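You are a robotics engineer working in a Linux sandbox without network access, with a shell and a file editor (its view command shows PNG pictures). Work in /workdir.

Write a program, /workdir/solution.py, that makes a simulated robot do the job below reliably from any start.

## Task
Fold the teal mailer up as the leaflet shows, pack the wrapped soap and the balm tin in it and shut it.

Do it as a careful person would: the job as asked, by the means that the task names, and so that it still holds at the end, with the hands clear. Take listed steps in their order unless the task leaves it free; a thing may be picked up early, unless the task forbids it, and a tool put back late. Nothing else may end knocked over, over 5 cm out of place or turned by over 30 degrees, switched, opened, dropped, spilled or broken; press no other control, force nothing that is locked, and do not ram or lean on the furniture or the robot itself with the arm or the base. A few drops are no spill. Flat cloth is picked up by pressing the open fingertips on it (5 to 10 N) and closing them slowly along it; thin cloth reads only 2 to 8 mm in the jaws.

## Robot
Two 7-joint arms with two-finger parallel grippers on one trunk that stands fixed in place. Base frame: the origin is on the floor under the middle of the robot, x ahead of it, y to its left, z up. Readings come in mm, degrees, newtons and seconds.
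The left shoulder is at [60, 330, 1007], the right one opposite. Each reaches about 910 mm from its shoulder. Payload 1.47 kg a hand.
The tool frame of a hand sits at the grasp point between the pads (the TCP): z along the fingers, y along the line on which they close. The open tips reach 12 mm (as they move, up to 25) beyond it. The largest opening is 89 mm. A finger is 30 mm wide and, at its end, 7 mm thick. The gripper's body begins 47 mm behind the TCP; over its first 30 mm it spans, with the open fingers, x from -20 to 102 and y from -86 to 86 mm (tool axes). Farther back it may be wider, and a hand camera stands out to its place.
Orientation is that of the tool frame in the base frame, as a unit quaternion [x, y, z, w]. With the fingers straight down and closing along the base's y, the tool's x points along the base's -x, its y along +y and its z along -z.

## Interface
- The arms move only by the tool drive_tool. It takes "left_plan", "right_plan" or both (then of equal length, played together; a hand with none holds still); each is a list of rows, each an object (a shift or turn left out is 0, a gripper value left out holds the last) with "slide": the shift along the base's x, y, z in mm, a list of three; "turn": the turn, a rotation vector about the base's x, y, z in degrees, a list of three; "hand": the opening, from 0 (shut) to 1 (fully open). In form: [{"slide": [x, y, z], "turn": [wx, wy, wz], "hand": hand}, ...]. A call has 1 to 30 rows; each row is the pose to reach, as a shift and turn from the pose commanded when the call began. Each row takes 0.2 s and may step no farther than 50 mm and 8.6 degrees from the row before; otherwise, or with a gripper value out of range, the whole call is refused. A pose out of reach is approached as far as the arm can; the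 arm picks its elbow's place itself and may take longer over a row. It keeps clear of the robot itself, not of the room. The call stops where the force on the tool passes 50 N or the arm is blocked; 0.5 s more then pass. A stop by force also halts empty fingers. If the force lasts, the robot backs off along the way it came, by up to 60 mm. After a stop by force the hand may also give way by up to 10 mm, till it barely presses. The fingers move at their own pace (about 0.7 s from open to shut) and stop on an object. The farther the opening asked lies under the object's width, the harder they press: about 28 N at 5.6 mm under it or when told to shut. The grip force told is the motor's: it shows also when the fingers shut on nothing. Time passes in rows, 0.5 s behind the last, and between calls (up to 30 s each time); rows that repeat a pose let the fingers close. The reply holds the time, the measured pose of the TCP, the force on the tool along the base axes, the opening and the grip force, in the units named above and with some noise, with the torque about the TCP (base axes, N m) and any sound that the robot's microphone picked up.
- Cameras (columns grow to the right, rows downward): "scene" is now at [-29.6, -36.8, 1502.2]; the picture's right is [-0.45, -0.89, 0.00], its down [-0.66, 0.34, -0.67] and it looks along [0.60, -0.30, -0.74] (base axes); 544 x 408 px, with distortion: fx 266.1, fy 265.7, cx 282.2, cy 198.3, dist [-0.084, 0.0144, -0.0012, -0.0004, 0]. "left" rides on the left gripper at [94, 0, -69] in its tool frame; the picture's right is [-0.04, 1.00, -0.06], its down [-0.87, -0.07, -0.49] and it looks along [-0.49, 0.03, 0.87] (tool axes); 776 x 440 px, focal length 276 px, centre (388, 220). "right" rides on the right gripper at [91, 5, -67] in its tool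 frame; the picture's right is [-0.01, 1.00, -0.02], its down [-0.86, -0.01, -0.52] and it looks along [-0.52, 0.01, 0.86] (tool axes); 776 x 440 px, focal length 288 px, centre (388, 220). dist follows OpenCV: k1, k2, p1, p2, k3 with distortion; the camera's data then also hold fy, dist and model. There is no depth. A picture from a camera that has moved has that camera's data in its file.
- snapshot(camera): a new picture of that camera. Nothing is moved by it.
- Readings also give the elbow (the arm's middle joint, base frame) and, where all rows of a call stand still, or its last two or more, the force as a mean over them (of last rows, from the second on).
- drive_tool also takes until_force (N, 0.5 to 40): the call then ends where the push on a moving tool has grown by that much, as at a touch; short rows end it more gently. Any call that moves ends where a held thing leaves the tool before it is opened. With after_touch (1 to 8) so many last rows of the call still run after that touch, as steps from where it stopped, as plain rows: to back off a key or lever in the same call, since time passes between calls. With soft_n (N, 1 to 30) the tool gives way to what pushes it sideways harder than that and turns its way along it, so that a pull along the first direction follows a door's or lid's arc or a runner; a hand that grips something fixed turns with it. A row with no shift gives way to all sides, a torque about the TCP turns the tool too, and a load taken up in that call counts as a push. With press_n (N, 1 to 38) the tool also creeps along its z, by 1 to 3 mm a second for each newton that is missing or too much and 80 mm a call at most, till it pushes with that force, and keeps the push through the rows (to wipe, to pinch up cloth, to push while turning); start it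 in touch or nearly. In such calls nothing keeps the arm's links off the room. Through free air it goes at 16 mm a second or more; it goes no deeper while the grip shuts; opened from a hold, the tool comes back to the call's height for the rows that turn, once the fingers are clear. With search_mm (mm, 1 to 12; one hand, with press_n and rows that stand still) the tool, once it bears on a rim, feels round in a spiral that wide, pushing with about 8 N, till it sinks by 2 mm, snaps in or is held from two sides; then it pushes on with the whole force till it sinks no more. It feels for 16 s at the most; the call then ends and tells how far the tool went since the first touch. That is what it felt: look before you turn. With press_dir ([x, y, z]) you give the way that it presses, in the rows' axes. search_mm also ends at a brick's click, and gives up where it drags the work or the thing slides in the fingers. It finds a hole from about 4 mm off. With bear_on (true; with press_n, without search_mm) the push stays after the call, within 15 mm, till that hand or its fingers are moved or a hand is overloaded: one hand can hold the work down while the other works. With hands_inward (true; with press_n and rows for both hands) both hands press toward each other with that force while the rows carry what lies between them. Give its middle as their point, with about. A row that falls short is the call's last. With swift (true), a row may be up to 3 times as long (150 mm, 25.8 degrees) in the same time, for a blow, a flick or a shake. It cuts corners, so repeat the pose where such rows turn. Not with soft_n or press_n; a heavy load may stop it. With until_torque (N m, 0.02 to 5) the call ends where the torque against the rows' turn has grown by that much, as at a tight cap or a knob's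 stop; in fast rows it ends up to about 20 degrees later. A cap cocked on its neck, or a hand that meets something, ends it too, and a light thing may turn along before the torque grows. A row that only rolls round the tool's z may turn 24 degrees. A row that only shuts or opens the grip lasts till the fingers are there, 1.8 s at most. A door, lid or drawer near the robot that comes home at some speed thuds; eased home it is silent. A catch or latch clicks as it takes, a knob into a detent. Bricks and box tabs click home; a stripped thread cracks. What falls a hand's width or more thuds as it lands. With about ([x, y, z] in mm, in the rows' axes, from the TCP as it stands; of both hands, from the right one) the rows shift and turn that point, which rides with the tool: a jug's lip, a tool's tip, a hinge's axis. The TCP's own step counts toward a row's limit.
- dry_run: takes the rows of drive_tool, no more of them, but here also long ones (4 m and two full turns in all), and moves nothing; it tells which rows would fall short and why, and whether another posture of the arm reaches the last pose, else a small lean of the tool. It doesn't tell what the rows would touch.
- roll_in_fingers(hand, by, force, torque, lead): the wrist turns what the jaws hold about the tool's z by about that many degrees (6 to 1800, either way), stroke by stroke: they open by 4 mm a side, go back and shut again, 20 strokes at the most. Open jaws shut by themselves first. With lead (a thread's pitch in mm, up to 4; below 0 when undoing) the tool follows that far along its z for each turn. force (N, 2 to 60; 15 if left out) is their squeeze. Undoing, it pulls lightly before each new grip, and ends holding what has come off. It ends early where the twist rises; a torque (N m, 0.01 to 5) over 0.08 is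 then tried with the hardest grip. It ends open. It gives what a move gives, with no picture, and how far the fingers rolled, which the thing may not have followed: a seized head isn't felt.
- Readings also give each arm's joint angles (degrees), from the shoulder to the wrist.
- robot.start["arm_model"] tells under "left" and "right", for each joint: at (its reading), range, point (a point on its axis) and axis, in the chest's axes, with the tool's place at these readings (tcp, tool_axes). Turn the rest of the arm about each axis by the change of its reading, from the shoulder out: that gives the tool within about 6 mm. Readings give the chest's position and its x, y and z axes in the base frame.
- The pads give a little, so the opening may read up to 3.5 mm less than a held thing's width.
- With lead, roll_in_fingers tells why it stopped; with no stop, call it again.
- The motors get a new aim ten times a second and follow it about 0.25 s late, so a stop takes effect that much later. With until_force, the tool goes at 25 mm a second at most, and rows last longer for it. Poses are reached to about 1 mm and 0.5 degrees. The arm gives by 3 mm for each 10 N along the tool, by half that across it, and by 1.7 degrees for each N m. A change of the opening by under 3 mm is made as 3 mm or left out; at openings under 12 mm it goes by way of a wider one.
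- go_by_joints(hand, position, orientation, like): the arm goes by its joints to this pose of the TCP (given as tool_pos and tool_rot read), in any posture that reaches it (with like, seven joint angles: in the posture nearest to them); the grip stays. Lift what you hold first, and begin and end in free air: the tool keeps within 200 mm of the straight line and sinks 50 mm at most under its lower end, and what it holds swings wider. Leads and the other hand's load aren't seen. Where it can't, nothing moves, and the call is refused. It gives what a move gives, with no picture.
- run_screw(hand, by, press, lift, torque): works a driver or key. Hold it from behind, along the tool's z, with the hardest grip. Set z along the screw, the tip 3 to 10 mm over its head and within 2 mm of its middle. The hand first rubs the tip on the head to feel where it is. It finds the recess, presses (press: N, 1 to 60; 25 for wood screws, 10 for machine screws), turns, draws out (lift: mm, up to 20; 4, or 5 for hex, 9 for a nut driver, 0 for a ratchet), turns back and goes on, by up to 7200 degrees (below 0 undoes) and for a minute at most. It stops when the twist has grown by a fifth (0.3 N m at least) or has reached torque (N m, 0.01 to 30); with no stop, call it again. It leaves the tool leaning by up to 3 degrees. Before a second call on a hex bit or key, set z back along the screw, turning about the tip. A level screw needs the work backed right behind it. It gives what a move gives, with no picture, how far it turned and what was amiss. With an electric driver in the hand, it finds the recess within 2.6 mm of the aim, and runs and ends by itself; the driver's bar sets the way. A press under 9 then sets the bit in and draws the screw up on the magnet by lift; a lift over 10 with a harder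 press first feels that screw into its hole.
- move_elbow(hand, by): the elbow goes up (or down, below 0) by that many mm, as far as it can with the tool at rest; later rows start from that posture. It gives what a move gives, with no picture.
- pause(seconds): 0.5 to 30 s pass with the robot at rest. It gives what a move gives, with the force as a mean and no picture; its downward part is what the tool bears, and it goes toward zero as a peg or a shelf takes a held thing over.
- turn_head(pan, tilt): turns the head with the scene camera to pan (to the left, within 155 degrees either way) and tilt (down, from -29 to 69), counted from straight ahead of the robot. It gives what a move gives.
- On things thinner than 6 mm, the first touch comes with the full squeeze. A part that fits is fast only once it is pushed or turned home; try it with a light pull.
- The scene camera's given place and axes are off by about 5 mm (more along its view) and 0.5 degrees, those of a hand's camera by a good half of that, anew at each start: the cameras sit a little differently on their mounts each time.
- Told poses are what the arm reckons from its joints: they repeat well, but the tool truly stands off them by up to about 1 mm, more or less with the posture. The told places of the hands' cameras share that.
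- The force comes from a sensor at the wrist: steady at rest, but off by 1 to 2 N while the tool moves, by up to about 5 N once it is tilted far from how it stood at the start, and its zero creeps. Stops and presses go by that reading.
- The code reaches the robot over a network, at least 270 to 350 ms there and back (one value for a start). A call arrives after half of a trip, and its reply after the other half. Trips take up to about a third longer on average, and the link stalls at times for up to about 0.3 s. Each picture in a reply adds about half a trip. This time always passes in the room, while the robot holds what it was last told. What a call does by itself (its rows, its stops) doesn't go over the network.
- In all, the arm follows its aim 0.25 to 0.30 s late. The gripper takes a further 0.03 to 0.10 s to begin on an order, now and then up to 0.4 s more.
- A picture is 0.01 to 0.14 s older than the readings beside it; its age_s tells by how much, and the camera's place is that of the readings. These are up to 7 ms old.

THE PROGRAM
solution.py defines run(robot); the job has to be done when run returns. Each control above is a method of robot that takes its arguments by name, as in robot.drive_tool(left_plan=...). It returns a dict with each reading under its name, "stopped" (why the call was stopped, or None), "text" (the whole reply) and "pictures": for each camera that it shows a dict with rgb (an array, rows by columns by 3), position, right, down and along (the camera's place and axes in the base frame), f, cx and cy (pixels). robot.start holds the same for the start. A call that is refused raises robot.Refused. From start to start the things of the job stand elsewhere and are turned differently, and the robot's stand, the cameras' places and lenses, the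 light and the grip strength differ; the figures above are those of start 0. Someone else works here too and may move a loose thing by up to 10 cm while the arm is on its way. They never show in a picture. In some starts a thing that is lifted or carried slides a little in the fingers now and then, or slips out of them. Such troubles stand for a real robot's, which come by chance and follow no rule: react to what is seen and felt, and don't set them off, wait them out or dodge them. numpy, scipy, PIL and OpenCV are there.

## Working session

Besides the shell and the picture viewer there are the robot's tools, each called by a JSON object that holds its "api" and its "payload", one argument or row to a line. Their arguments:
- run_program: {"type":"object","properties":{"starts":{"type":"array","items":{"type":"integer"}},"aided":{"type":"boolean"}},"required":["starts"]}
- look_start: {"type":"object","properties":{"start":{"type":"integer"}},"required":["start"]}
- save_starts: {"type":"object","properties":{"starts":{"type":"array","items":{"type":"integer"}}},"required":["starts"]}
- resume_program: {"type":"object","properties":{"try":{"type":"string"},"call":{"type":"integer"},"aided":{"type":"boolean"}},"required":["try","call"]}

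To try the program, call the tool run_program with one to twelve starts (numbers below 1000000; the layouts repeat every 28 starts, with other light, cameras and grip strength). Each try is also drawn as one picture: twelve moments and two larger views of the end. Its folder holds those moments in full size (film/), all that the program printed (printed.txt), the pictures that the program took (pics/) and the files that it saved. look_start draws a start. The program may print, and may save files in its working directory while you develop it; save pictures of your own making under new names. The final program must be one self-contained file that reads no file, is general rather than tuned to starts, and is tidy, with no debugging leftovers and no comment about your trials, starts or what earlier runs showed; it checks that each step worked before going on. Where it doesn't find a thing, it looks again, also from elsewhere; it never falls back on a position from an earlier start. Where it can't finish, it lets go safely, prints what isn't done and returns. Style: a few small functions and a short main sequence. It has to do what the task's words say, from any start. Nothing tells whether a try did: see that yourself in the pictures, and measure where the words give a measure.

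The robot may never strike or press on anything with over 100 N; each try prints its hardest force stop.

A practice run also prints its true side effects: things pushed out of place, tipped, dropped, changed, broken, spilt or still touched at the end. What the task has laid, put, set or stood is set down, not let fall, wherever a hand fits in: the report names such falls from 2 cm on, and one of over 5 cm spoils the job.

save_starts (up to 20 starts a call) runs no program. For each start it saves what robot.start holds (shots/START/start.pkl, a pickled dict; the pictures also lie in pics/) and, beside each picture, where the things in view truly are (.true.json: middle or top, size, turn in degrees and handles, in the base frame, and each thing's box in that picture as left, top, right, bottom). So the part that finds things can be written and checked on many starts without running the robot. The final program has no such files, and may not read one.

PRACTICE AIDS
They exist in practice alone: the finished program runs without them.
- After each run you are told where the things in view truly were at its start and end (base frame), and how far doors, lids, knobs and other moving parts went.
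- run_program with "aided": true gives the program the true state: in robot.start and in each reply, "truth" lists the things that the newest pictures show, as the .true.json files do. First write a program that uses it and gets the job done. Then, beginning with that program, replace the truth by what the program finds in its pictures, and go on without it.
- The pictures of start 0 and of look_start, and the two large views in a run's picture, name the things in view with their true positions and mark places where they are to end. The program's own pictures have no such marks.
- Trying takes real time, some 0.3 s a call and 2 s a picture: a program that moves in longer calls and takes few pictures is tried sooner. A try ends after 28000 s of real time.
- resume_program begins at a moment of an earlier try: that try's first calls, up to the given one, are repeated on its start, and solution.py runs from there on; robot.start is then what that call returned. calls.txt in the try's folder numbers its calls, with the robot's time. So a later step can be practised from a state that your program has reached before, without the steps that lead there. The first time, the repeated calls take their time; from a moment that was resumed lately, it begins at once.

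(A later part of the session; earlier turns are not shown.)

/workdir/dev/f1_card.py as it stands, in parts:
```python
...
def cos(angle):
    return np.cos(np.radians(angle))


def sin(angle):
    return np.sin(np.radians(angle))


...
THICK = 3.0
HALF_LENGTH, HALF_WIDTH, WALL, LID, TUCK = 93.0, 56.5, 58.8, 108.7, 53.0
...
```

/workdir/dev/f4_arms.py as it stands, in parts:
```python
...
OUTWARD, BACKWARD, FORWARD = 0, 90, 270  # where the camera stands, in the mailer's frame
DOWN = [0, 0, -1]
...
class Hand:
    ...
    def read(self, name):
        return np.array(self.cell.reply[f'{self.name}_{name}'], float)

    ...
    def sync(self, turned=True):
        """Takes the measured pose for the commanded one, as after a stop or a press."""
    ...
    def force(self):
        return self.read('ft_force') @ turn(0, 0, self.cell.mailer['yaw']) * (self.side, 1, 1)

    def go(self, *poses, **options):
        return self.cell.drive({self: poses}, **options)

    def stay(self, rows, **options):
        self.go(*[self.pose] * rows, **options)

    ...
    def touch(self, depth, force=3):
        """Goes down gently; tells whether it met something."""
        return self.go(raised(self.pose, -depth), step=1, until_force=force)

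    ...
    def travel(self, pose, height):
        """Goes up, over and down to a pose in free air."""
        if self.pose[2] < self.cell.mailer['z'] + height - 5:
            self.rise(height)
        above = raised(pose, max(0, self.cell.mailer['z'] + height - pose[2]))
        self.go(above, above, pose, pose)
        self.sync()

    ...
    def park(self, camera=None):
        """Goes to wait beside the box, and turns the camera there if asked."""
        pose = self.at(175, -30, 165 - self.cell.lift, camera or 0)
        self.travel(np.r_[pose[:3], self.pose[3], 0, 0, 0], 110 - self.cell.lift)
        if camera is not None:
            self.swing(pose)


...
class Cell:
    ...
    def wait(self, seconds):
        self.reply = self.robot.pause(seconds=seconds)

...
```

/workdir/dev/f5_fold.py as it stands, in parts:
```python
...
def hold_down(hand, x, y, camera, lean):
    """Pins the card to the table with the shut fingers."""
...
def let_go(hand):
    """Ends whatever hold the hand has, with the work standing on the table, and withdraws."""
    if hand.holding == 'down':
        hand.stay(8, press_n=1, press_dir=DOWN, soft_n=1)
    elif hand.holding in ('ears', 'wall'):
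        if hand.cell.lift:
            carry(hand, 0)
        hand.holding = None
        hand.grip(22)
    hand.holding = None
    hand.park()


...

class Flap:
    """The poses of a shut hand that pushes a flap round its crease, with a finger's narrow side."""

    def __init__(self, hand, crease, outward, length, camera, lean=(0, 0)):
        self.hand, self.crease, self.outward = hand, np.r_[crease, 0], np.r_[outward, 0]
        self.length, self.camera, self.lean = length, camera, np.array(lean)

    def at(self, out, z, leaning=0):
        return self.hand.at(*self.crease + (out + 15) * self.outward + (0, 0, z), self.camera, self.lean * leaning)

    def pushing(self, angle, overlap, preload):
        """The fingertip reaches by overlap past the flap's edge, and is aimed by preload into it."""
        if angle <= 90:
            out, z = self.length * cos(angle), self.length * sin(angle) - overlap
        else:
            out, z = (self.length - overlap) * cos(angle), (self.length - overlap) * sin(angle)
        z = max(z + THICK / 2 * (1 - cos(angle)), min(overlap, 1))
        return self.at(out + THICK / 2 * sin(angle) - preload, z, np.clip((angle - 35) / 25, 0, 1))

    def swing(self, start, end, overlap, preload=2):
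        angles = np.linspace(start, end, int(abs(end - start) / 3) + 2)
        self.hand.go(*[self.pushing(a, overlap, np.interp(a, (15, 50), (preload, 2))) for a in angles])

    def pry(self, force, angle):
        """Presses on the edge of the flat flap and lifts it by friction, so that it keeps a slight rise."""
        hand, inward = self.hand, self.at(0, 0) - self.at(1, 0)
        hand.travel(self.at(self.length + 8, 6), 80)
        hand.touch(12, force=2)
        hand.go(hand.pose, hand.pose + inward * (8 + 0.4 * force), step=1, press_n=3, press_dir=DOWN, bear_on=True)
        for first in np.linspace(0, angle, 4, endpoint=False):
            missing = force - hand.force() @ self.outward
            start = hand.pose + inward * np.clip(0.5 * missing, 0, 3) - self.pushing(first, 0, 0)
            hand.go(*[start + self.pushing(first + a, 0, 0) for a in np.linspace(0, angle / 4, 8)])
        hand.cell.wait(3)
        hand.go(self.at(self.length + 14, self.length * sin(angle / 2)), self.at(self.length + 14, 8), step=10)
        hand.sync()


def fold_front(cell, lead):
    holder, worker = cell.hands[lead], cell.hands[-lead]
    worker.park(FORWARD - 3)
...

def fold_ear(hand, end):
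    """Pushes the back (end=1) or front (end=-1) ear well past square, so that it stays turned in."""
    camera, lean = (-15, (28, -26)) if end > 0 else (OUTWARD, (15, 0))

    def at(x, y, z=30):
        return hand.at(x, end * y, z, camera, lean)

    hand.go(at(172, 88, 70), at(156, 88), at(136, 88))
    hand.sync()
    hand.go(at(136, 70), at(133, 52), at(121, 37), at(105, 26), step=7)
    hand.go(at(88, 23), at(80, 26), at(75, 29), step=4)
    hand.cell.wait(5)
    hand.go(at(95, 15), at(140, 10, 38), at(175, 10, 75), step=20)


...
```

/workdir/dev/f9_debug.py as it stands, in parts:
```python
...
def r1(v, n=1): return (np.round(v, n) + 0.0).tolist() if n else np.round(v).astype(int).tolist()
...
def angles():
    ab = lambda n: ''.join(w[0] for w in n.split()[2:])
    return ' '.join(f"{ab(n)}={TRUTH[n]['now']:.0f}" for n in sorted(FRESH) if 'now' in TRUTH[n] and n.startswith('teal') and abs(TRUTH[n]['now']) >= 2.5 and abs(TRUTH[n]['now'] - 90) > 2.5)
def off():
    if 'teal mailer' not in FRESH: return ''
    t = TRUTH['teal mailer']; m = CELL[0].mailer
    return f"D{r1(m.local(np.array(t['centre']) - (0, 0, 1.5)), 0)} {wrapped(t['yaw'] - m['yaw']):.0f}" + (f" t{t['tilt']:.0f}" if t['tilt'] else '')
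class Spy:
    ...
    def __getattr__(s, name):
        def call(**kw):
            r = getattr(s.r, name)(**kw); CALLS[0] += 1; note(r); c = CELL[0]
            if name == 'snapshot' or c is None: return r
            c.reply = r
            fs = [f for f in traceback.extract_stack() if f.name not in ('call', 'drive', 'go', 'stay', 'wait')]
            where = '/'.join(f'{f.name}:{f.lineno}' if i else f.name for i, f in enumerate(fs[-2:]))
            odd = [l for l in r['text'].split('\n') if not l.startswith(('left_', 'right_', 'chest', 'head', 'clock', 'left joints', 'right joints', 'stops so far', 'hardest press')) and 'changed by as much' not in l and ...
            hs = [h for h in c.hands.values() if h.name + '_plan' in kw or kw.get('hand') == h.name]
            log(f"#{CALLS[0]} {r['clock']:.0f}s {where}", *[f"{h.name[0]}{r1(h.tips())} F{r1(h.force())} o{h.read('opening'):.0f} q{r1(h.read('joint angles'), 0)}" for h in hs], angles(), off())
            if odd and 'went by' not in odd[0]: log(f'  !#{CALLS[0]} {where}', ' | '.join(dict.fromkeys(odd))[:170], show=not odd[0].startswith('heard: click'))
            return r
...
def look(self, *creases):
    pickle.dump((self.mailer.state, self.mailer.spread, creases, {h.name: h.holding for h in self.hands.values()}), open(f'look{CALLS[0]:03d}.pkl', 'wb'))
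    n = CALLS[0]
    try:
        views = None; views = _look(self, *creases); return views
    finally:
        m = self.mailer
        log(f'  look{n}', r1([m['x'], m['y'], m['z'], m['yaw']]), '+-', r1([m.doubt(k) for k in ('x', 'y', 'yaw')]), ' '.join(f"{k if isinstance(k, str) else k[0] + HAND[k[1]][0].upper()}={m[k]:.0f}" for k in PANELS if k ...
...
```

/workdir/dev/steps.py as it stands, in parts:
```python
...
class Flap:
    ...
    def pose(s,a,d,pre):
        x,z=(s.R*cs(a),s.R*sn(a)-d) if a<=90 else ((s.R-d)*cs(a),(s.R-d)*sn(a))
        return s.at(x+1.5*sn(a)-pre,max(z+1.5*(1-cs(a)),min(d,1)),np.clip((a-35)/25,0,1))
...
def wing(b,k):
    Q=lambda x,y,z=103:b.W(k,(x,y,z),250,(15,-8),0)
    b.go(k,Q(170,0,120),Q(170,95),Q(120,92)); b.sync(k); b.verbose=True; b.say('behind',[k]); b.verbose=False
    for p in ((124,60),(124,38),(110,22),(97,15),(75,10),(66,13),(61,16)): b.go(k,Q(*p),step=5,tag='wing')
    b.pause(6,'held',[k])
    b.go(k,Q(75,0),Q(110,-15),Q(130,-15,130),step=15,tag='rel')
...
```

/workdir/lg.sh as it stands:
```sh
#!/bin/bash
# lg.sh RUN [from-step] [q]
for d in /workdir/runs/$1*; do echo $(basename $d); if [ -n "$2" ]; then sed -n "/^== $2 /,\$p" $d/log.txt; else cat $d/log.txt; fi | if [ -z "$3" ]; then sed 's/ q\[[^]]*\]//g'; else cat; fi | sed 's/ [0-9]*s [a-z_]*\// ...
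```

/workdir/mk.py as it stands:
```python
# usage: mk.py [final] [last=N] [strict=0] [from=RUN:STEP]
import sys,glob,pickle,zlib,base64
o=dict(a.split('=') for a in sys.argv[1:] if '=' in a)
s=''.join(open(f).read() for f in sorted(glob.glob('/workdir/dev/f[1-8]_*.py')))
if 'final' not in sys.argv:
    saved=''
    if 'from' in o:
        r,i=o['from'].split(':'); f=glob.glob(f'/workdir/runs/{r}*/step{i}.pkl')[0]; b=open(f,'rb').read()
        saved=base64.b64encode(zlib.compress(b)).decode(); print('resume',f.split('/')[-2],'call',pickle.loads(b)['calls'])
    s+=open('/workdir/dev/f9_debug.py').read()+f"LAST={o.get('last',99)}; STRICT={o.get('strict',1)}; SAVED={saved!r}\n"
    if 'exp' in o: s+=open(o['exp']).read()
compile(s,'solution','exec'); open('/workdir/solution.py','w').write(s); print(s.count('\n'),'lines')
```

{"api": "resume_program", "payload": {
  "try": "066_start21",
  "call": 43,
  "aided": true
}}

```text
start 21: the program ran to its end; ended at 176 s after 34 calls; force stops 0; side effects: none; picture: runs/068_start21/film.png
truly, at the start (base frame, mm): teal mailer middle [562.0, 138.0, 735.0], turned -34.0 degrees; wrapped soap middle [809.0, -56.0, 743.0], turned 170.0 degrees; teal mailer inside top [564.0, 141.0, 737.0], turned -34.0 degrees; balm tin middle [606.0, -74.0, 742.0], turned -16.0 degrees; teal mailer left wall top middle [433.0, 225.0, 735.0], turned to 0.0 degrees (shut 90.0, open 0.0); teal mailer left inner wall middle [406.0, 244.0, 735.0], turned to 0.0 degrees (shut 90.0, open 0.0); teal mailer left outer wall middle [460.0, 207.0, 735.0], turned to -0.0 degrees (shut 90.0, open 0.0); teal mailer left front ear middle [420.0, 132.0, 735.0], turned to -0.0 degrees (shut 90.0, open 0.0); teal mailer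 left back ear middle [515.0, 273.0, 735.0], turned to 0.0 degrees (shut 90.0, open 0.0); teal mailer front wall middle [514.0, 67.0, 735.0], turned to 0.0 degrees (shut 90.0, open 0.0); teal mailer back wall middle [611.0, 209.0, 735.0], turned to -0.0 degrees (shut 90.0, open 0.0); teal mailer left lid wing middle [573.0, 338.0, 735.0], turned to 0.0 degrees (shut 90.0, open 0.0); teal mailer right front ear middle [610.0, 3.0, 735.0], turned to -0.0 degrees (shut 90.0, open 0.0); scrap tin middle [407.0, 440.0, 748.0], turned -82.0 degrees; teal mailer lid middle [658.0, 279.0, 735.0], turned to -0.0 degrees (shut 90.0, open 0.0); teal mailer right outer wall middle [664.0, 69.0, 735.0], turned to -0.0 degrees (shut 90.0, open 0.0)
truly, at the end (base frame, mm): teal mailer middle [592.0, 125.0, 735.0], turned -57.0 degrees; wrapped soap middle [809.0, -56.0, 743.0], turned 170.0 degrees; teal mailer inside top [595.0, 128.0, 737.0], turned -57.0 degrees; balm tin middle [606.0, -74.0, 742.0], turned -16.0 degrees; teal mailer left inner wall middle [490.0, 284.0, 735.0], turned to -0.0 degrees (shut 90.0, open 0.0); teal mailer left wall top middle [508.0, 257.0, 735.0], turned to 0.2 degrees (shut 90.0, open 0.0); teal mailer right inner wall middle [693.0, -33.0, 735.0], turned to 0.0 degrees (shut 90.0, open 0.0); teal mailer right wall top middle [676.0, -6.0, 735.0], turned to 0.0 degrees (shut 90.0, open 0.0); teal mailer left outer wall middle [526.0, 229.0, 735.0], turned to 0.0 degrees (shut 90.0, open 0.0); teal mailer right outer wall middle [658.0, 22.0, 735.0], turned to 0.1 degrees (shut 90.0, open 0.0); teal mailer left front ear middle [459.0, 177.0, 735.0], turned to 0.0 degrees (shut 90.0, open 0.0); teal mailer right front ear middle [583.0, -17.0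, 735.0], turned to 0.0 degrees (shut 90.0, open 0.0); teal mailer left back ear middle [601.0, 268.0, 735.0], turned to 0.1 degrees (shut 90.0, open 0.0); teal mailer right back ear middle [725.0, 74.0, 735.0], turned to 0.0 degrees (shut 90.0, open 0.0); teal mailer front wall middle [520.0, 79.0, 735.0], turned to 0.2 degrees (shut 90.0, open 0.0); scrap tin middle [407.0, 440.0, 748.0], turned -82.0 degrees
truly, parts that move: teal mailer left wall top turns from 90 (shut) to 0 (open) degrees: 0 at the start, 0 to 0.2 on the way, 0.2 at the end; teal mailer left inner wall turns from 90 (shut) to 0 (open) degrees: 0 at the start, 0 to 0 on the way, -0 at the end; teal mailer left outer wall turns from 90 (shut) to 0 (open) degrees: -0 at the start, -0 to -0 on the way, 0 at the end; teal mailer left front ear turns from 90 (shut) to 0 (open) degrees: -0 at the start, -0 to -0 on the way, 0 at the end; teal mailer left back ear turns from 90 (shut) to 0 (open) degrees: 0 at the start, 0 to 0.1 on the way, 0.1 at the end; teal mailer front wall turns from 90 (shut) to 0 (open) degrees: 0 at the start, 0 to 12.7 on the way, 0.2 at the end; teal mailer back wall turns from 90 (shut) to 0 (open) degrees: -0 at the start, -0 to -0 on the way, -0 at the end; teal mailer left lid wing turns from 90 (shut) to 0 (open) degrees: 0 at the start, 0 to 0 on the way, 0 at the end
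CHECK FAILED 3 fold the front wall #77  D[0,0,-1] 0
END 3 #77  D[0,0,-1] 0
```

```bash
cd /workdir && ./lg.sh 068 | grep -v -e ' travel:' -e ' rise:' -e ' swing:653'
```

```text
068_start21
== 3 fold the front wall call 44
#50 touch:635 l[34.6,0.9,7.5] F[-0.3,-0.2,1.3] o0  D[0,1,-1] -0
#51 hold_down:859 l[33.5,2.0,5.3] F[0.1,-2.1,30.4] o0  D[1,2,-1] -0
#52 hold_down:860 l[33.5,2.1,5.3] F[1.0,-2.7,32.4] o0  D[1,2,-1] -0
  look52 [594.6,122.2,734.2,-57.9] +- [0.2,0.2,0.1]  c0.02 |  D[0,0,-1] -0
#56 touch:635 r[-30.3,-137.4,0.1] F[0.1,-0.4,1.8] o0  D[0,0,-1] -0
#57 pry:954 r[-30.6,-130.1,0.5] F[1.6,-13.3,4.5] o0  D[0,0,-1] -0
#58 pry:958 r[-30.6,-129.6,5.5] F[0.3,-11.3,-0.8] o0 fw=5 D[0,0,-1] -0
#59 pry:958 r[-30.7,-125.6,13.7] F[0.2,-10.8,-1.6] o0 fw=13 D[0,3,-1] -0
#60 pry:958 r[-30.3,-112.2,27.5] F[0.6,0.2,-0.1] o0  D[0,5,-1] -0
#61 pry:958 r[-30.2,-106.0,34.9] F[0.3,0.4,0.0] o0  D[0,5,-1] -0
#62 pry:959  D[0,5,-1] -0
#63 pry:960 r[-29.8,-137.4,11.3] F[0.5,0.2,0.1] o0  D[0,5,-1] -0
#64 fold_front:971 r[21.6,-135.5,0.2] F[0.4,-0.3,0.7] o0  D[0,5,-1] -0
#65 swing:947 r[22.2,-73.7,52.2] F[0.2,0.5,0.0] o0  D[0,5,-1] -0
#66 swing:947 r[22.3,-70.8,52.4] F[0.4,0.1,-0.1] o0  D[0,5,-1] -0
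#67 swing:947 r[22.1,-36.1,33.0] F[0.3,0.3,0.1] o0  D[0,5,-1] -0
#68 fold_front:974  D[0,5,-1] -0
#69 fold_front:975 r[22.1,-116.0,50.1] F[0.3,0.5,0.1] o0  D[0,5,-1] -0
#72 let_go:914 l[39.8,-3.3,6.8] F[-1.0,0.8,2.4] o0  D[-4,-1,-1] 1
  look74 [592.0,125.1,734.2,-57.4] +- [0.2,0.2,0.1] front=1 c0.01 |  D[0,0,-1] 0
CHECK FAILED 3 fold the front wall #77  D[0,0,-1] 0
END 3 #77  D[0,0,-1] 0
```

```bash
cd /workdir && python3 - <<'E'
s=open('dev/f5_fold.py').read()
a=s.index("class Flap:"); b=s.index("def fold_ear(hand")
s=s[:a]+'''class Flap:
    """Pushes the front (end=-1) or back (end=1) wall round its crease, with the fingers' narrow sides."""

    def __init__(self, hand, end, x, lean=15, opening=0):
        self.hand, self.end, self.x, self.lean, self.opening = hand, end, x, lean, opening
        self.length, self.camera = (153, 72) if end > 0 else (58.2, FORWARD)

    def at(self, out, z, twist=-4, leaning=1):
        return self.hand.at(self.x, self.end * (HALF_WIDTH + 15 + out), z, self.camera + self.end * twist,
                            (self.lean * leaning, 0), self.opening)

    def pushing(self, angle, overlap, preload=0):
        """The fingertips reach by overlap past the flap's edge, and are aimed by preload into it."""
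        if angle <= 90:
            out, z = self.length * cos(angle), self.length * sin(angle) - overlap
        else:
            out, z = (self.length - overlap) * cos(angle), (self.length - overlap) * sin(angle)
        return self.at(out + THICK / 2 * sin(angle) - preload, z + THICK / 2 * (1 - cos(angle)))

    def swing(self, start, end, overlap):
        self.hand.go(*[self.pushing(angle, overlap) for angle in np.arange(end, start - 1, -3)[::-1]])

    def pry(self, force, angle):
        """Raises the flat flap. One finger presses on its edge and lifts it a little by friction;
        the other, which has stayed on the table, then takes it over."""
        hand, inward = self.hand, self.at(0, 0) - self.at(1, 0)
        hand.travel(self.at(self.length + 9, 6, 4, 0), 80)
        hand.touch(12, force=2)
        hand.go(hand.pose, hand.pose + inward * (8 + 0.4 * force), step=1, press_n=3, press_dir=DOWN, bear_on=True)
        first = np.degrees(8 / self.length)
        lift = [self.at(self.length, 6 * share, 4, share) for share in np.linspace(0, 1, 10)]
        change = [self.at(self.length, 6, twist) for twist in range(4, -5, -2)]
        push = [self.pushing(a, np.interp(a, (20, 70), (2, 10)), np.interp(a, (20, 50), (0, -3)))
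                for a in np.linspace(first, angle, 30)]
        for poses in (lift, change, push):
            missing = force - self.end * hand.force()[1]
            hand.go(*(hand.pose + inward * np.clip(0.5 * missing, 0, 3) + poses - poses[0]))
        hand.cell.wait(3)
        hand.go(*[self.pushing(a, 10, -8) for a in np.linspace(angle, 0.4 * angle, 5)], step=25)
        hand.sync()


def fold_front(cell, lead):
    holder, worker = cell.hands[lead], cell.hands[-lead]
    worker.park(FORWARD)
    hold_down(holder, 35, 0, BACKWARD, (22, 12))
    cell.look()
    if cell.mailer['front'] < 15:
        Flap(worker, -1, -33, opening=22).pry(11, 60)
    flap = Flap(worker, -1, 22, lean=0)
    worker.travel(flap.at(70, 6), 20 if worker.pose[2] < cell.mailer['z'] + 50 else 80)
    flap.swing(15, 90, 8)
    flap.swing(93, 138, 12)
    cell.wait(8)
    worker.go(flap.at(3, 50), flap.at(45, 50), step=10)
    worker.park()
    let_go(holder)
    cell.look(('front', (82, 60, 35, 5)))
    return cell.mailer['front'] > 70


def raise_back(cell, lead):
    """Lifts the back wall with the lid on it half way, by the far edge of a wing."""
    holder, worker = cell.hands[-lead], cell.hands[lead]
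    worker.park(75)
    hold_down(holder, 15, 15, 255, (15, -10))
    cell.look()
    Flap(worker, 1, 104, opening=22).pry(7, 88)
    worker.go(worker.at(190, 220, 110, 75))
    worker.park()
    let_go(holder)
    cell.look(('back', (38, 20, 5, 60, 80)), ('lid', (4,)))
    return cell.mailer['back'] > 25


def fold_back(cell, lead):
    holder, worker = cell.hands[-lead], cell.hands[lead]
    worker.park(75)
    hold_down(holder, 185, 0, 240, (12, -4))
    cell.look()
    flap = Flap(worker, 1, 104)
    worker.go(worker.at(190, 215, 80, 75), flap.at(160, 50))
    worker.sync()
    flap.swing(36, 145, 32)
    cell.wait(8)
    worker.go(*[flap.pushing(a, 32) for a in range(140, 59, -10)], worker.at(190, 140, 110, 75), step=25)
    worker.park()
    cell.look(('back', (81, 60, 38)))
    return cell.mailer['back'] > 70


'''+s[b:]
open('dev/f5_fold.py','w').write(s)
s=open('dev/f9_debug.py').read()
s=s.replace("for h in hs], angles(), off())","for h in hs], *[f'H{r1(h.force(), 0)}' for h in c.hands.values() if h.holding and h not in hs or name == 'pause' and np.linalg.norm(h.force()) > 1.5], angles(), off())")
open('dev/f9_debug.py','w').write(s)
E
sed -i "s/| cut -c1-175/| grep -v -e '^#[0-9]* travel:' -e '^#[0-9]* rise:' -e '^#[0-9]* swing:6' | cut -c1-175/" lg.sh
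python3 mk.py from=066_start21:3
```

```text
resume 066_start21 call 43
1248 lines
```

{"api": "resume_program", "payload": {
  "try": "066_start21",
  "call": 43,
  "aided": true
}}

```text
start 21: the program ran to its end; ended at 238 s after 59 calls; force stops 0; side effects: none; picture: runs/069_start21/film.png
truly, at the start (base frame, mm): teal mailer middle [562.0, 138.0, 735.0], turned -34.0 degrees; wrapped soap middle [809.0, -56.0, 743.0], turned 170.0 degrees; teal mailer inside top [564.0, 141.0, 737.0], turned -34.0 degrees; balm tin middle [606.0, -74.0, 742.0], turned -16.0 degrees; teal mailer left wall top middle [433.0, 225.0, 735.0], turned to 0.0 degrees (shut 90.0, open 0.0); teal mailer left inner wall middle [406.0, 244.0, 735.0], turned to 0.0 degrees (shut 90.0, open 0.0); teal mailer left outer wall middle [460.0, 207.0, 735.0], turned to -0.0 degrees (shut 90.0, open 0.0); teal mailer left front ear middle [420.0, 132.0, 735.0], turned to -0.0 degrees (shut 90.0, open 0.0); teal mailer left back ear middle [515.0, 273.0, 735.0], turned to 0.0 degrees (shut 90.0, open 0.0); teal mailer front wall middle [514.0, 67.0, 735.0], turned to 0.0 degrees (shut 90.0, open 0.0); teal mailer back wall middle [611.0, 209.0, 735.0], turned to -0.0 degrees (shut 90.0, open 0.0); teal mailer left lid wing middle [573.0, 338.0, 735.0], turned to 0.0 degrees (shut 90.0, open 0.0); teal mailer right front ear middle [610.0, 3.0, 735.0], turned to -0.0 degrees (shut 90.0, open 0.0); scrap tin middle [407.0, 440.0, 748.0], turned -82.0 degrees; teal mailer lid middle [658.0, 279.0, 735.0], turned to -0.0 degrees (shut 90.0, open 0.0); teal mailer right outer wall middle [664.0, 69.0, 735.0], turned to -0.0 degrees (shut 90.0, open 0.0)
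truly, at the end (base frame, mm): teal mailer middle [587.0, 122.0, 750.0], turned -58.0 degrees; wrapped soap middle [809.0, -56.0, 743.0], turned 170.0 degrees; teal mailer inside top [590.0, 124.0, 750.0], turned -58.0 degrees; balm tin middle [606.0, -74.0, 742.0], turned -16.0 degrees; teal mailer left front ear middle [481.0, 190.0, 792.0], turned to -1.0 degrees (shut 90.0, open 0.0); teal mailer right front ear middle [603.0, -4.0, 792.0], turned to -1.0 degrees (shut 90.0, open 0.0); teal mailer left inner wall middle [486.0, 281.0, 750.0], turned to -0.0 degrees (shut 90.0, open 0.0); teal mailer left wall top middle [504.0, 254.0, 750.0], turned to 0.2 degrees (shut 90.0, open 0.0); teal mailer right inner wall middle [687.0, -37.0, 750.0], turned to -0.0 degrees (shut 90.0, open 0.0); teal mailer right wall top middle [670.0, -10.0, 750.0], turned to 0.0 degrees (shut 90.0, open 0.0); teal mailer left outer wall middle [521.0, 226.0, 750.0], turned to 0.0 degrees (shut 90.0, open 0.0); teal mailer right outer wall middle [653.0, 18.0, 750.0], turned to 0.0 degrees (shut 90.0, open 0.0); teal mailer front wall middle [542.0, 94.0, 793.0], turned to 79.3 degrees (shut 90.0, open 0.0); teal mailer left back ear middle [596.0, 263.0, 735.0], turned to 0.0 degrees (shut 90.0, open 0.0); teal mailer right back ear middle [718.0, 69.0, 735.0], turned to 0.0 degrees (shut 90.0, open 0.0); scrap tin middle [407.0, 440.0, 748.0], turned -82.0 degrees
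truly, parts that move: teal mailer left wall top turns from 90 (shut) to 0 (open) degrees: 0 at the start, 0 to 0.2 on the way, 0.2 at the end; teal mailer left inner wall turns from 90 (shut) to 0 (open) degrees: 0 at the start, 0 to 0 on the way, -0 at the end; teal mailer left outer wall turns from 90 (shut) to 0 (open) degrees: -0 at the start, -0 to -0 on the way, 0 at the end; teal mailer left front ear turns from 90 (shut) to 0 (open) degrees: -0 at the start, -1 to -0 on the way, -1 at the end; teal mailer left back ear turns from 90 (shut) to 0 (open) degrees: 0 at the start, 0 to 0 on the way, 0 at the end; teal mailer front wall turns from 90 (shut) to 0 (open) degrees: 0 at the start, 0 to 134.8 on the way, 79.3 at the end; teal mailer back wall turns from 90 (shut) to 0 (open) degrees: -0 at the start, -0 to 14.3 on the way, 14.3 at the end; teal mailer left lid wing turns from 90 (shut) to 0 (open) degrees: 0 at the start, -1.3 to 4.2 on the way, 4.2 at the end
FAILED 4 raise the back wall #102 the mailer is not where or how it should be
END 4 #102 fw=79 D[0,-7,14] -0 t15
```

```bash
cd /workdir && ./lg.sh 069
```

```text
069_start21
== 3 fold the front wall call 44
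#50 touch:635 l[34.5,0.2,7.2] F[-0.1,-0.3,1.3] o0  D[0,1,-1] -0
#51 hold_down:859 l[33.3,1.7,5.3] F[0.3,-1.8,30.4] o0  D[1,2,-1] -0
#52 hold_down:860 l[33.3,1.7,5.3] F[1.0,-2.5,32.5] o0  D[1,2,-1] -0
  look52 [594.5,122.2,734.2,-57.9] +- [0.2,0.2,0.1]  c0.02 |  D[0,0,-1] -0
#56 touch:635 r[-32.8,-139.4,0.5] F[0.4,0.6,0.0] o22 H[1,-2,32]  D[0,0,-1] -0
#57 pry:954 r[-33.2,-130.7,0.3] F[1.1,-7.9,5.4] o22 H[1,-2,32]  D[0,0,-1] -0
#58 pry:962 r[-33.1,-130.0,4.6] F[0.9,-7.5,2.2] o22 H[0,-2,32] fw=7 D[0,0,-1] -0
#59 pry:962 r[-31.8,-129.7,4.6] F[2.8,-11.0,2.5] o22 H[1,-2,32] fw=7 D[0,0,-1] -0
#60 pry:962 r[-33.1,-102.0,44.0] F[0.9,-6.9,4.8] o22 H[1,-2,32] fw=60 D[0,0,-1] -0
#61 pry:963 H[1,-6,4] H[1,-2,32] fw=60 D[0,0,-1] -0
#62 pry:964 r[-32.4,-129.5,14.5] F[0.0,-0.1,0.1] o22 H[1,-2,32] fw=32 D[0,0,-1] -0
#65 swing:946 r[21.8,-74.1,52.5] F[1.3,-3.3,1.3] o0 H[0,-2,32]  D[0,0,-1] -0
#66 swing:946 r[21.0,-38.8,35.9] F[-0.3,-2.3,3.9] o0 H[0,-1,32] fw=134 D[0,0,-1] -0
#67 fold_front:979 H[0,-2,4] H[0,-1,32] fw=135 D[0,0,-1] -0
#68 fold_front:980 r[21.5,-116.4,50.0] F[0.5,0.0,0.1] o0 H[0,-1,31] fw=80 D[0,0,-1] -0
#71 let_go:914 l[39.1,-5.5,6.8] F[0.1,1.1,2.5] o0 fw=79 D[-4,-4,-1] -0
  look73 [588.9,122.8,734.2,-57.9] +- [0.2,0.2,0.1] front=79 c0.14 | fw=79 D[0,0,-1] -0
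== 4 raise the back wall call 76
#82 touch:635 r[15.7,13.9,5.7] F[-0.1,0.2,1.2] o0 fw=79 D[0,0,-1] -0
#83 hold_down:859 r[15.7,16.2,3.8] F[0.6,-1.1,31.2] o0 fw=79 D[0,2,-1] -0
#84 hold_down:860 r[15.7,16.1,3.7] F[1.5,-3.4,33.2] o0 fw=79 D[0,2,-1] -0
  look84 [590.7,124.0,734.2,-57.8] +- [0.3,0.3,0.1] front=79 c0.03 | fw=79 D[0,-1,-1] -0
#88 touch:635 l[103.8,233.6,0.2] F[-0.3,0.4,1.0] o22 H[1,-3,33] fw=79 D[0,-1,-1] -0
#89 pry:954 l[104.6,227.0,0.3] F[-0.7,6.3,2.3] o23 H[1,-2,32] fw=79 D[0,-1,-1] -0
#90 pry:962 l[105.5,226.1,5.1] F[0.0,5.0,1.8] o22 H[1,-1,31] fw=79 D[0,-1,-1] -0
#91 pry:962 l[106.5,224.4,5.3] F[1.2,3.7,2.6] o22 H[1,-2,32] fw=79 D[0,-1,-1] -0
#92 pry:962 l[103.7,76.7,141.9] F[-0.1,-0.3,0.1] o22 H[0,-2,31] bw=13 fw=79 llw=4 l=8 D[0,-1,-1] 1
#93 pry:963 H[1,-2,32] bw=13 fw=79 llw=4 l=8 D[0,-1,-1] 1
#94 pry:964 l[103.9,201.5,75.7] F[-0.1,-0.3,0.0] o22 H[0,-2,32] bw=13 fw=79 llw=4 l=8 D[0,-1,-1] 1
#95 raise_back:994 l[190.2,220.2,110.1] F[-0.3,-0.2,0.0] o0 H[1,-2,32] bw=13 fw=79 llw=4 l=8 D[0,-1,-1] 1
#97 let_go:914 r[16.5,6.4,4.8] F[0.4,1.0,1.9] o0 bw=14 fw=79 l=8 D[-1,-6,-1] -0
  look99 [593.3,125.7,734.2,-57.5] +- [0.3,0.3,0.1] front=75 back=-9 lid=18 LOST | fw=79 D[0,-7,14] -0 t15
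FAILED 4 raise the back wall #102 the mailer is not where or how it should be
END 4 #102 fw=79 D[0,-7,14] -0 t15
```

```bash
cd /workdir && python3 - <<'E'
s=open('dev/f5_fold.py').read()
s=s.replace('''        push = [self.pushing(a, np.interp(a, (20, 70), (2, 10)), np.interp(a, (20, 50), (0, -3)))
                for a in np.linspace(first, angle, 30)]
''','''        push = [self.pushing(np.degrees(np.arcsin(z / self.length)), z / 22, np.interp(z, (15, 45), (0, -2)))
                for z in np.linspace(8, self.length * sin(angle), 30)]
''').replace("        first = np.degrees(8 / self.length)\n","")
s=s.replace("for a in np.linspace(angle, 0.4 * angle, 5)], step=25)","for a in np.linspace(angle, 20, 4)], self.at(self.length + 12, 6), step=25)")
s=s.replace("self.pushing(angle, overlap) for angle in","self.pushing(angle, overlap, 2) for angle in")
s=s.replace('''    flap = Flap(worker, -1, 22, lean=0)
    worker.travel(flap.at(70, 6), 20 if worker.pose[2] < cell.mailer['z'] + 50 else 80)
''','''''')
s=s.replace('''    if cell.mailer['front'] < 15:
        Flap(worker, -1, -33, opening=22).pry(11, 60)
''','''    flap = Flap(worker, -1, 22, lean=0)
    worker.travel(flap.at(72, 6), 90)
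    if cell.mailer['front'] < 15:
        Flap(worker, -1, -33, opening=22).pry(11, 55)
    worker.go(flap.at(70, 6))
''')
s=s.replace("        hand.travel(self.at(self.length + 9, 6, 4, 0), 80)\n","        hand.travel(self.at(self.length + 9, 6, 4, 0), 6)\n")
s=s.replace("flap.swing(93, 138, 12)","flap.swing(93, 140, 12)")
s=s.replace('''    Flap(worker, 1, 104, opening=22).pry(7, 88)
    worker.go(worker.at(190, 220, 110, 75))
    worker.park()
    let_go(holder)
    cell.look(('back', (38, 20, 5, 60, 80)), ('lid', (4,)))
''','''    flap = Flap(worker, 1, 104)
    worker.go(worker.at(170, 225, 90, 75), flap.at(165, 40), flap.at(165, 6))
    if cell.mailer['back'] < 8:
        Flap(worker, 1, 104, opening=22).pry(7, 45)
    flap.swing(10, 88, 16)
    cell.wait(3)
    worker.go(*[flap.pushing(a, 16) for a in range(80, 39, -10)], worker.at(190, 220, 110, 75), step=25)
    worker.park()
    cell.look(('back', (40, 20, 5, 60, 80)), ('lid', (4,)))
    let_go(holder)
''')
s=s.replace('''    if hand.holding == 'down':
        hand.stay(8, press_n=1, press_dir=DOWN, soft_n=1)
    elif hand.holding in''','''    if hand.holding in''')
open('dev/f5_fold.py','w').write(s)
E
python3 mk.py from=069_start21:4
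```

```text
resume 069_start21 call 76
1251 lines
```

{"api": "resume_program", "payload": {
  "try": "069_start21",
  "call": 76,
  "aided": true
}}

```text
start 21: the program ran to its end; ended at 571 s after 170 calls; force stops 0; side effects: gift box right front ear is still touched; gift box right back ear is still touched; picture: runs/070_start21/film.png
truly, at the start (base frame, mm): teal mailer middle [562.0, 138.0, 735.0], turned -34.0 degrees; wrapped soap middle [809.0, -56.0, 743.0], turned 170.0 degrees; teal mailer inside top [564.0, 141.0, 737.0], turned -34.0 degrees; balm tin middle [606.0, -74.0, 742.0], turned -16.0 degrees; teal mailer left wall top middle [433.0, 225.0, 735.0], turned to 0.0 degrees (shut 90.0, open 0.0); teal mailer left inner wall middle [406.0, 244.0, 735.0], turned to 0.0 degrees (shut 90.0, open 0.0); teal mailer left outer wall middle [460.0, 207.0, 735.0], turned to -0.0 degrees (shut 90.0, open 0.0); teal mailer left front ear middle [420.0, 132.0, 735.0], turned to -0.0 degrees (shut 90.0, open 0.0); teal mailer left back ear middle [515.0, 273.0, 735.0], turned to 0.0 degrees (shut 90.0, open 0.0); teal mailer front wall middle [514.0, 67.0, 735.0], turned to 0.0 degrees (shut 90.0, open 0.0); teal mailer back wall middle [611.0, 209.0, 735.0], turned to -0.0 degrees (shut 90.0, open 0.0); teal mailer left lid wing middle [573.0, 338.0, 735.0], turned to 0.0 degrees (shut 90.0, open 0.0); teal mailer right front ear middle [610.0, 3.0, 735.0], turned to -0.0 degrees (shut 90.0, open 0.0); scrap tin middle [407.0, 440.0, 748.0], turned -82.0 degrees; teal mailer lid middle [658.0, 279.0, 735.0], turned to -0.0 degrees (shut 90.0, open 0.0); teal mailer right outer wall middle [664.0, 69.0, 735.0], turned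 to -0.0 degrees (shut 90.0, open 0.0)
truly, at the end (base frame, mm): teal mailer middle [580.0, 119.0, 735.0], turned -80.0 degrees; wrapped soap middle [809.0, -56.0, 743.0], turned 170.0 degrees; teal mailer inside top [584.0, 119.0, 737.0], turned -80.0 degrees; balm tin middle [584.0, -85.0, 742.0], turned -18.0 degrees; teal mailer right outer wall middle [601.0, 4.0, 754.0], turned to 39.9 degrees (shut 90.0, open 0.0); teal mailer right front ear middle [557.0, 22.0, 769.0], turned to 88.6 degrees (shut 90.0, open 0.0); teal mailer right back ear middle [636.0, 37.0, 770.0], turned to 88.1 degrees (shut 90.0, open 0.0); teal mailer right wall top middle [605.0, -20.0, 776.0], turned to 8.1 degrees (shut 90.0, open 0.0); teal mailer right inner wall middle [609.0, -41.0, 800.0], turned to 1.2 degrees (shut 90.0, open 0.0); teal mailer front wall middle [517.0, 107.0, 764.0], turned to 74.8 degrees (shut 90.0, open 0.0); teal mailer right lid wing middle [686.0, 33.0, 845.0], turned to 0.0 degrees (shut 90.0, open 0.0); teal mailer back wall middle [644.0, 130.0, 764.0], turned to 73.1 degrees (shut 90.0, open 0.0); teal mailer left inner wall middle [560.0, 223.0, 805.0], turned to 65.0 degrees (shut 90.0, open 0.0); teal mailer lid middle [667.0, 135.0, 845.0], turned to 0.7 degrees (shut 90.0, open 0.0); teal mailer left wall top middle [556.0, 246.0, 786.0], turned to 27.7 degrees (shut 90.0, open 0.0); teal mailer left lid wing middle [647.0, 236.0, 846.0], turned to 4.1 degrees (shut 90.0, open 0.0)
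truly, parts that move: teal mailer left wall top turns from 90 (shut) to 0 (open) degrees: 0 at the start, 0 to 56.1 on the way, 27.7 at the end; teal mailer left inner wall turns from 90 (shut) to 0 (open) degrees: 0 at the start, 0 to 110.4 on the way, 65 at the end; teal mailer left outer wall turns from 90 (shut) to 0 (open) degrees: -0 at the start, -0.5 to 92.3 on the way, 52.9 at the end; teal mailer left front ear turns from 90 (shut) to 0 (open) degrees: -0 at the start, -1 to 134.7 on the way, 78.1 at the end; teal mailer left back ear turns from 90 (shut) to 0 (open) degrees: 0 at the start, -5 to 133.3 on the way, 77.1 at the end; teal mailer front wall turns from 90 (shut) to 0 (open) degrees: 0 at the start, 0 to 134.8 on the way, 74.8 at the end; teal mailer back wall turns from 90 (shut) to 0 (open) degrees: -0 at the start, -0 to 91.6 on the way, 73.1 at the end; teal mailer left lid wing turns from 90 (shut) to 0 (open) degrees: 0 at the start, -1.3 to 15.4 on the way, 4.1 at the end
  !#236 lock_side/roll_inner_wall:1101 stopped in row 6 (left hand): the held thing left the tool; the commanded pose is now the measured one
CHECK FAILED 10 lock the left inner wall #246 bw=73 fw=75 liw=65 llw=4 lwt=28 row=40 rwt=8 D[0,0,-1] -0
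END 10 #246 bw=73 fw=75 liw=65 llw=4 lwt=28 row=40 rwt=8 D[0,0,-1] -0
```

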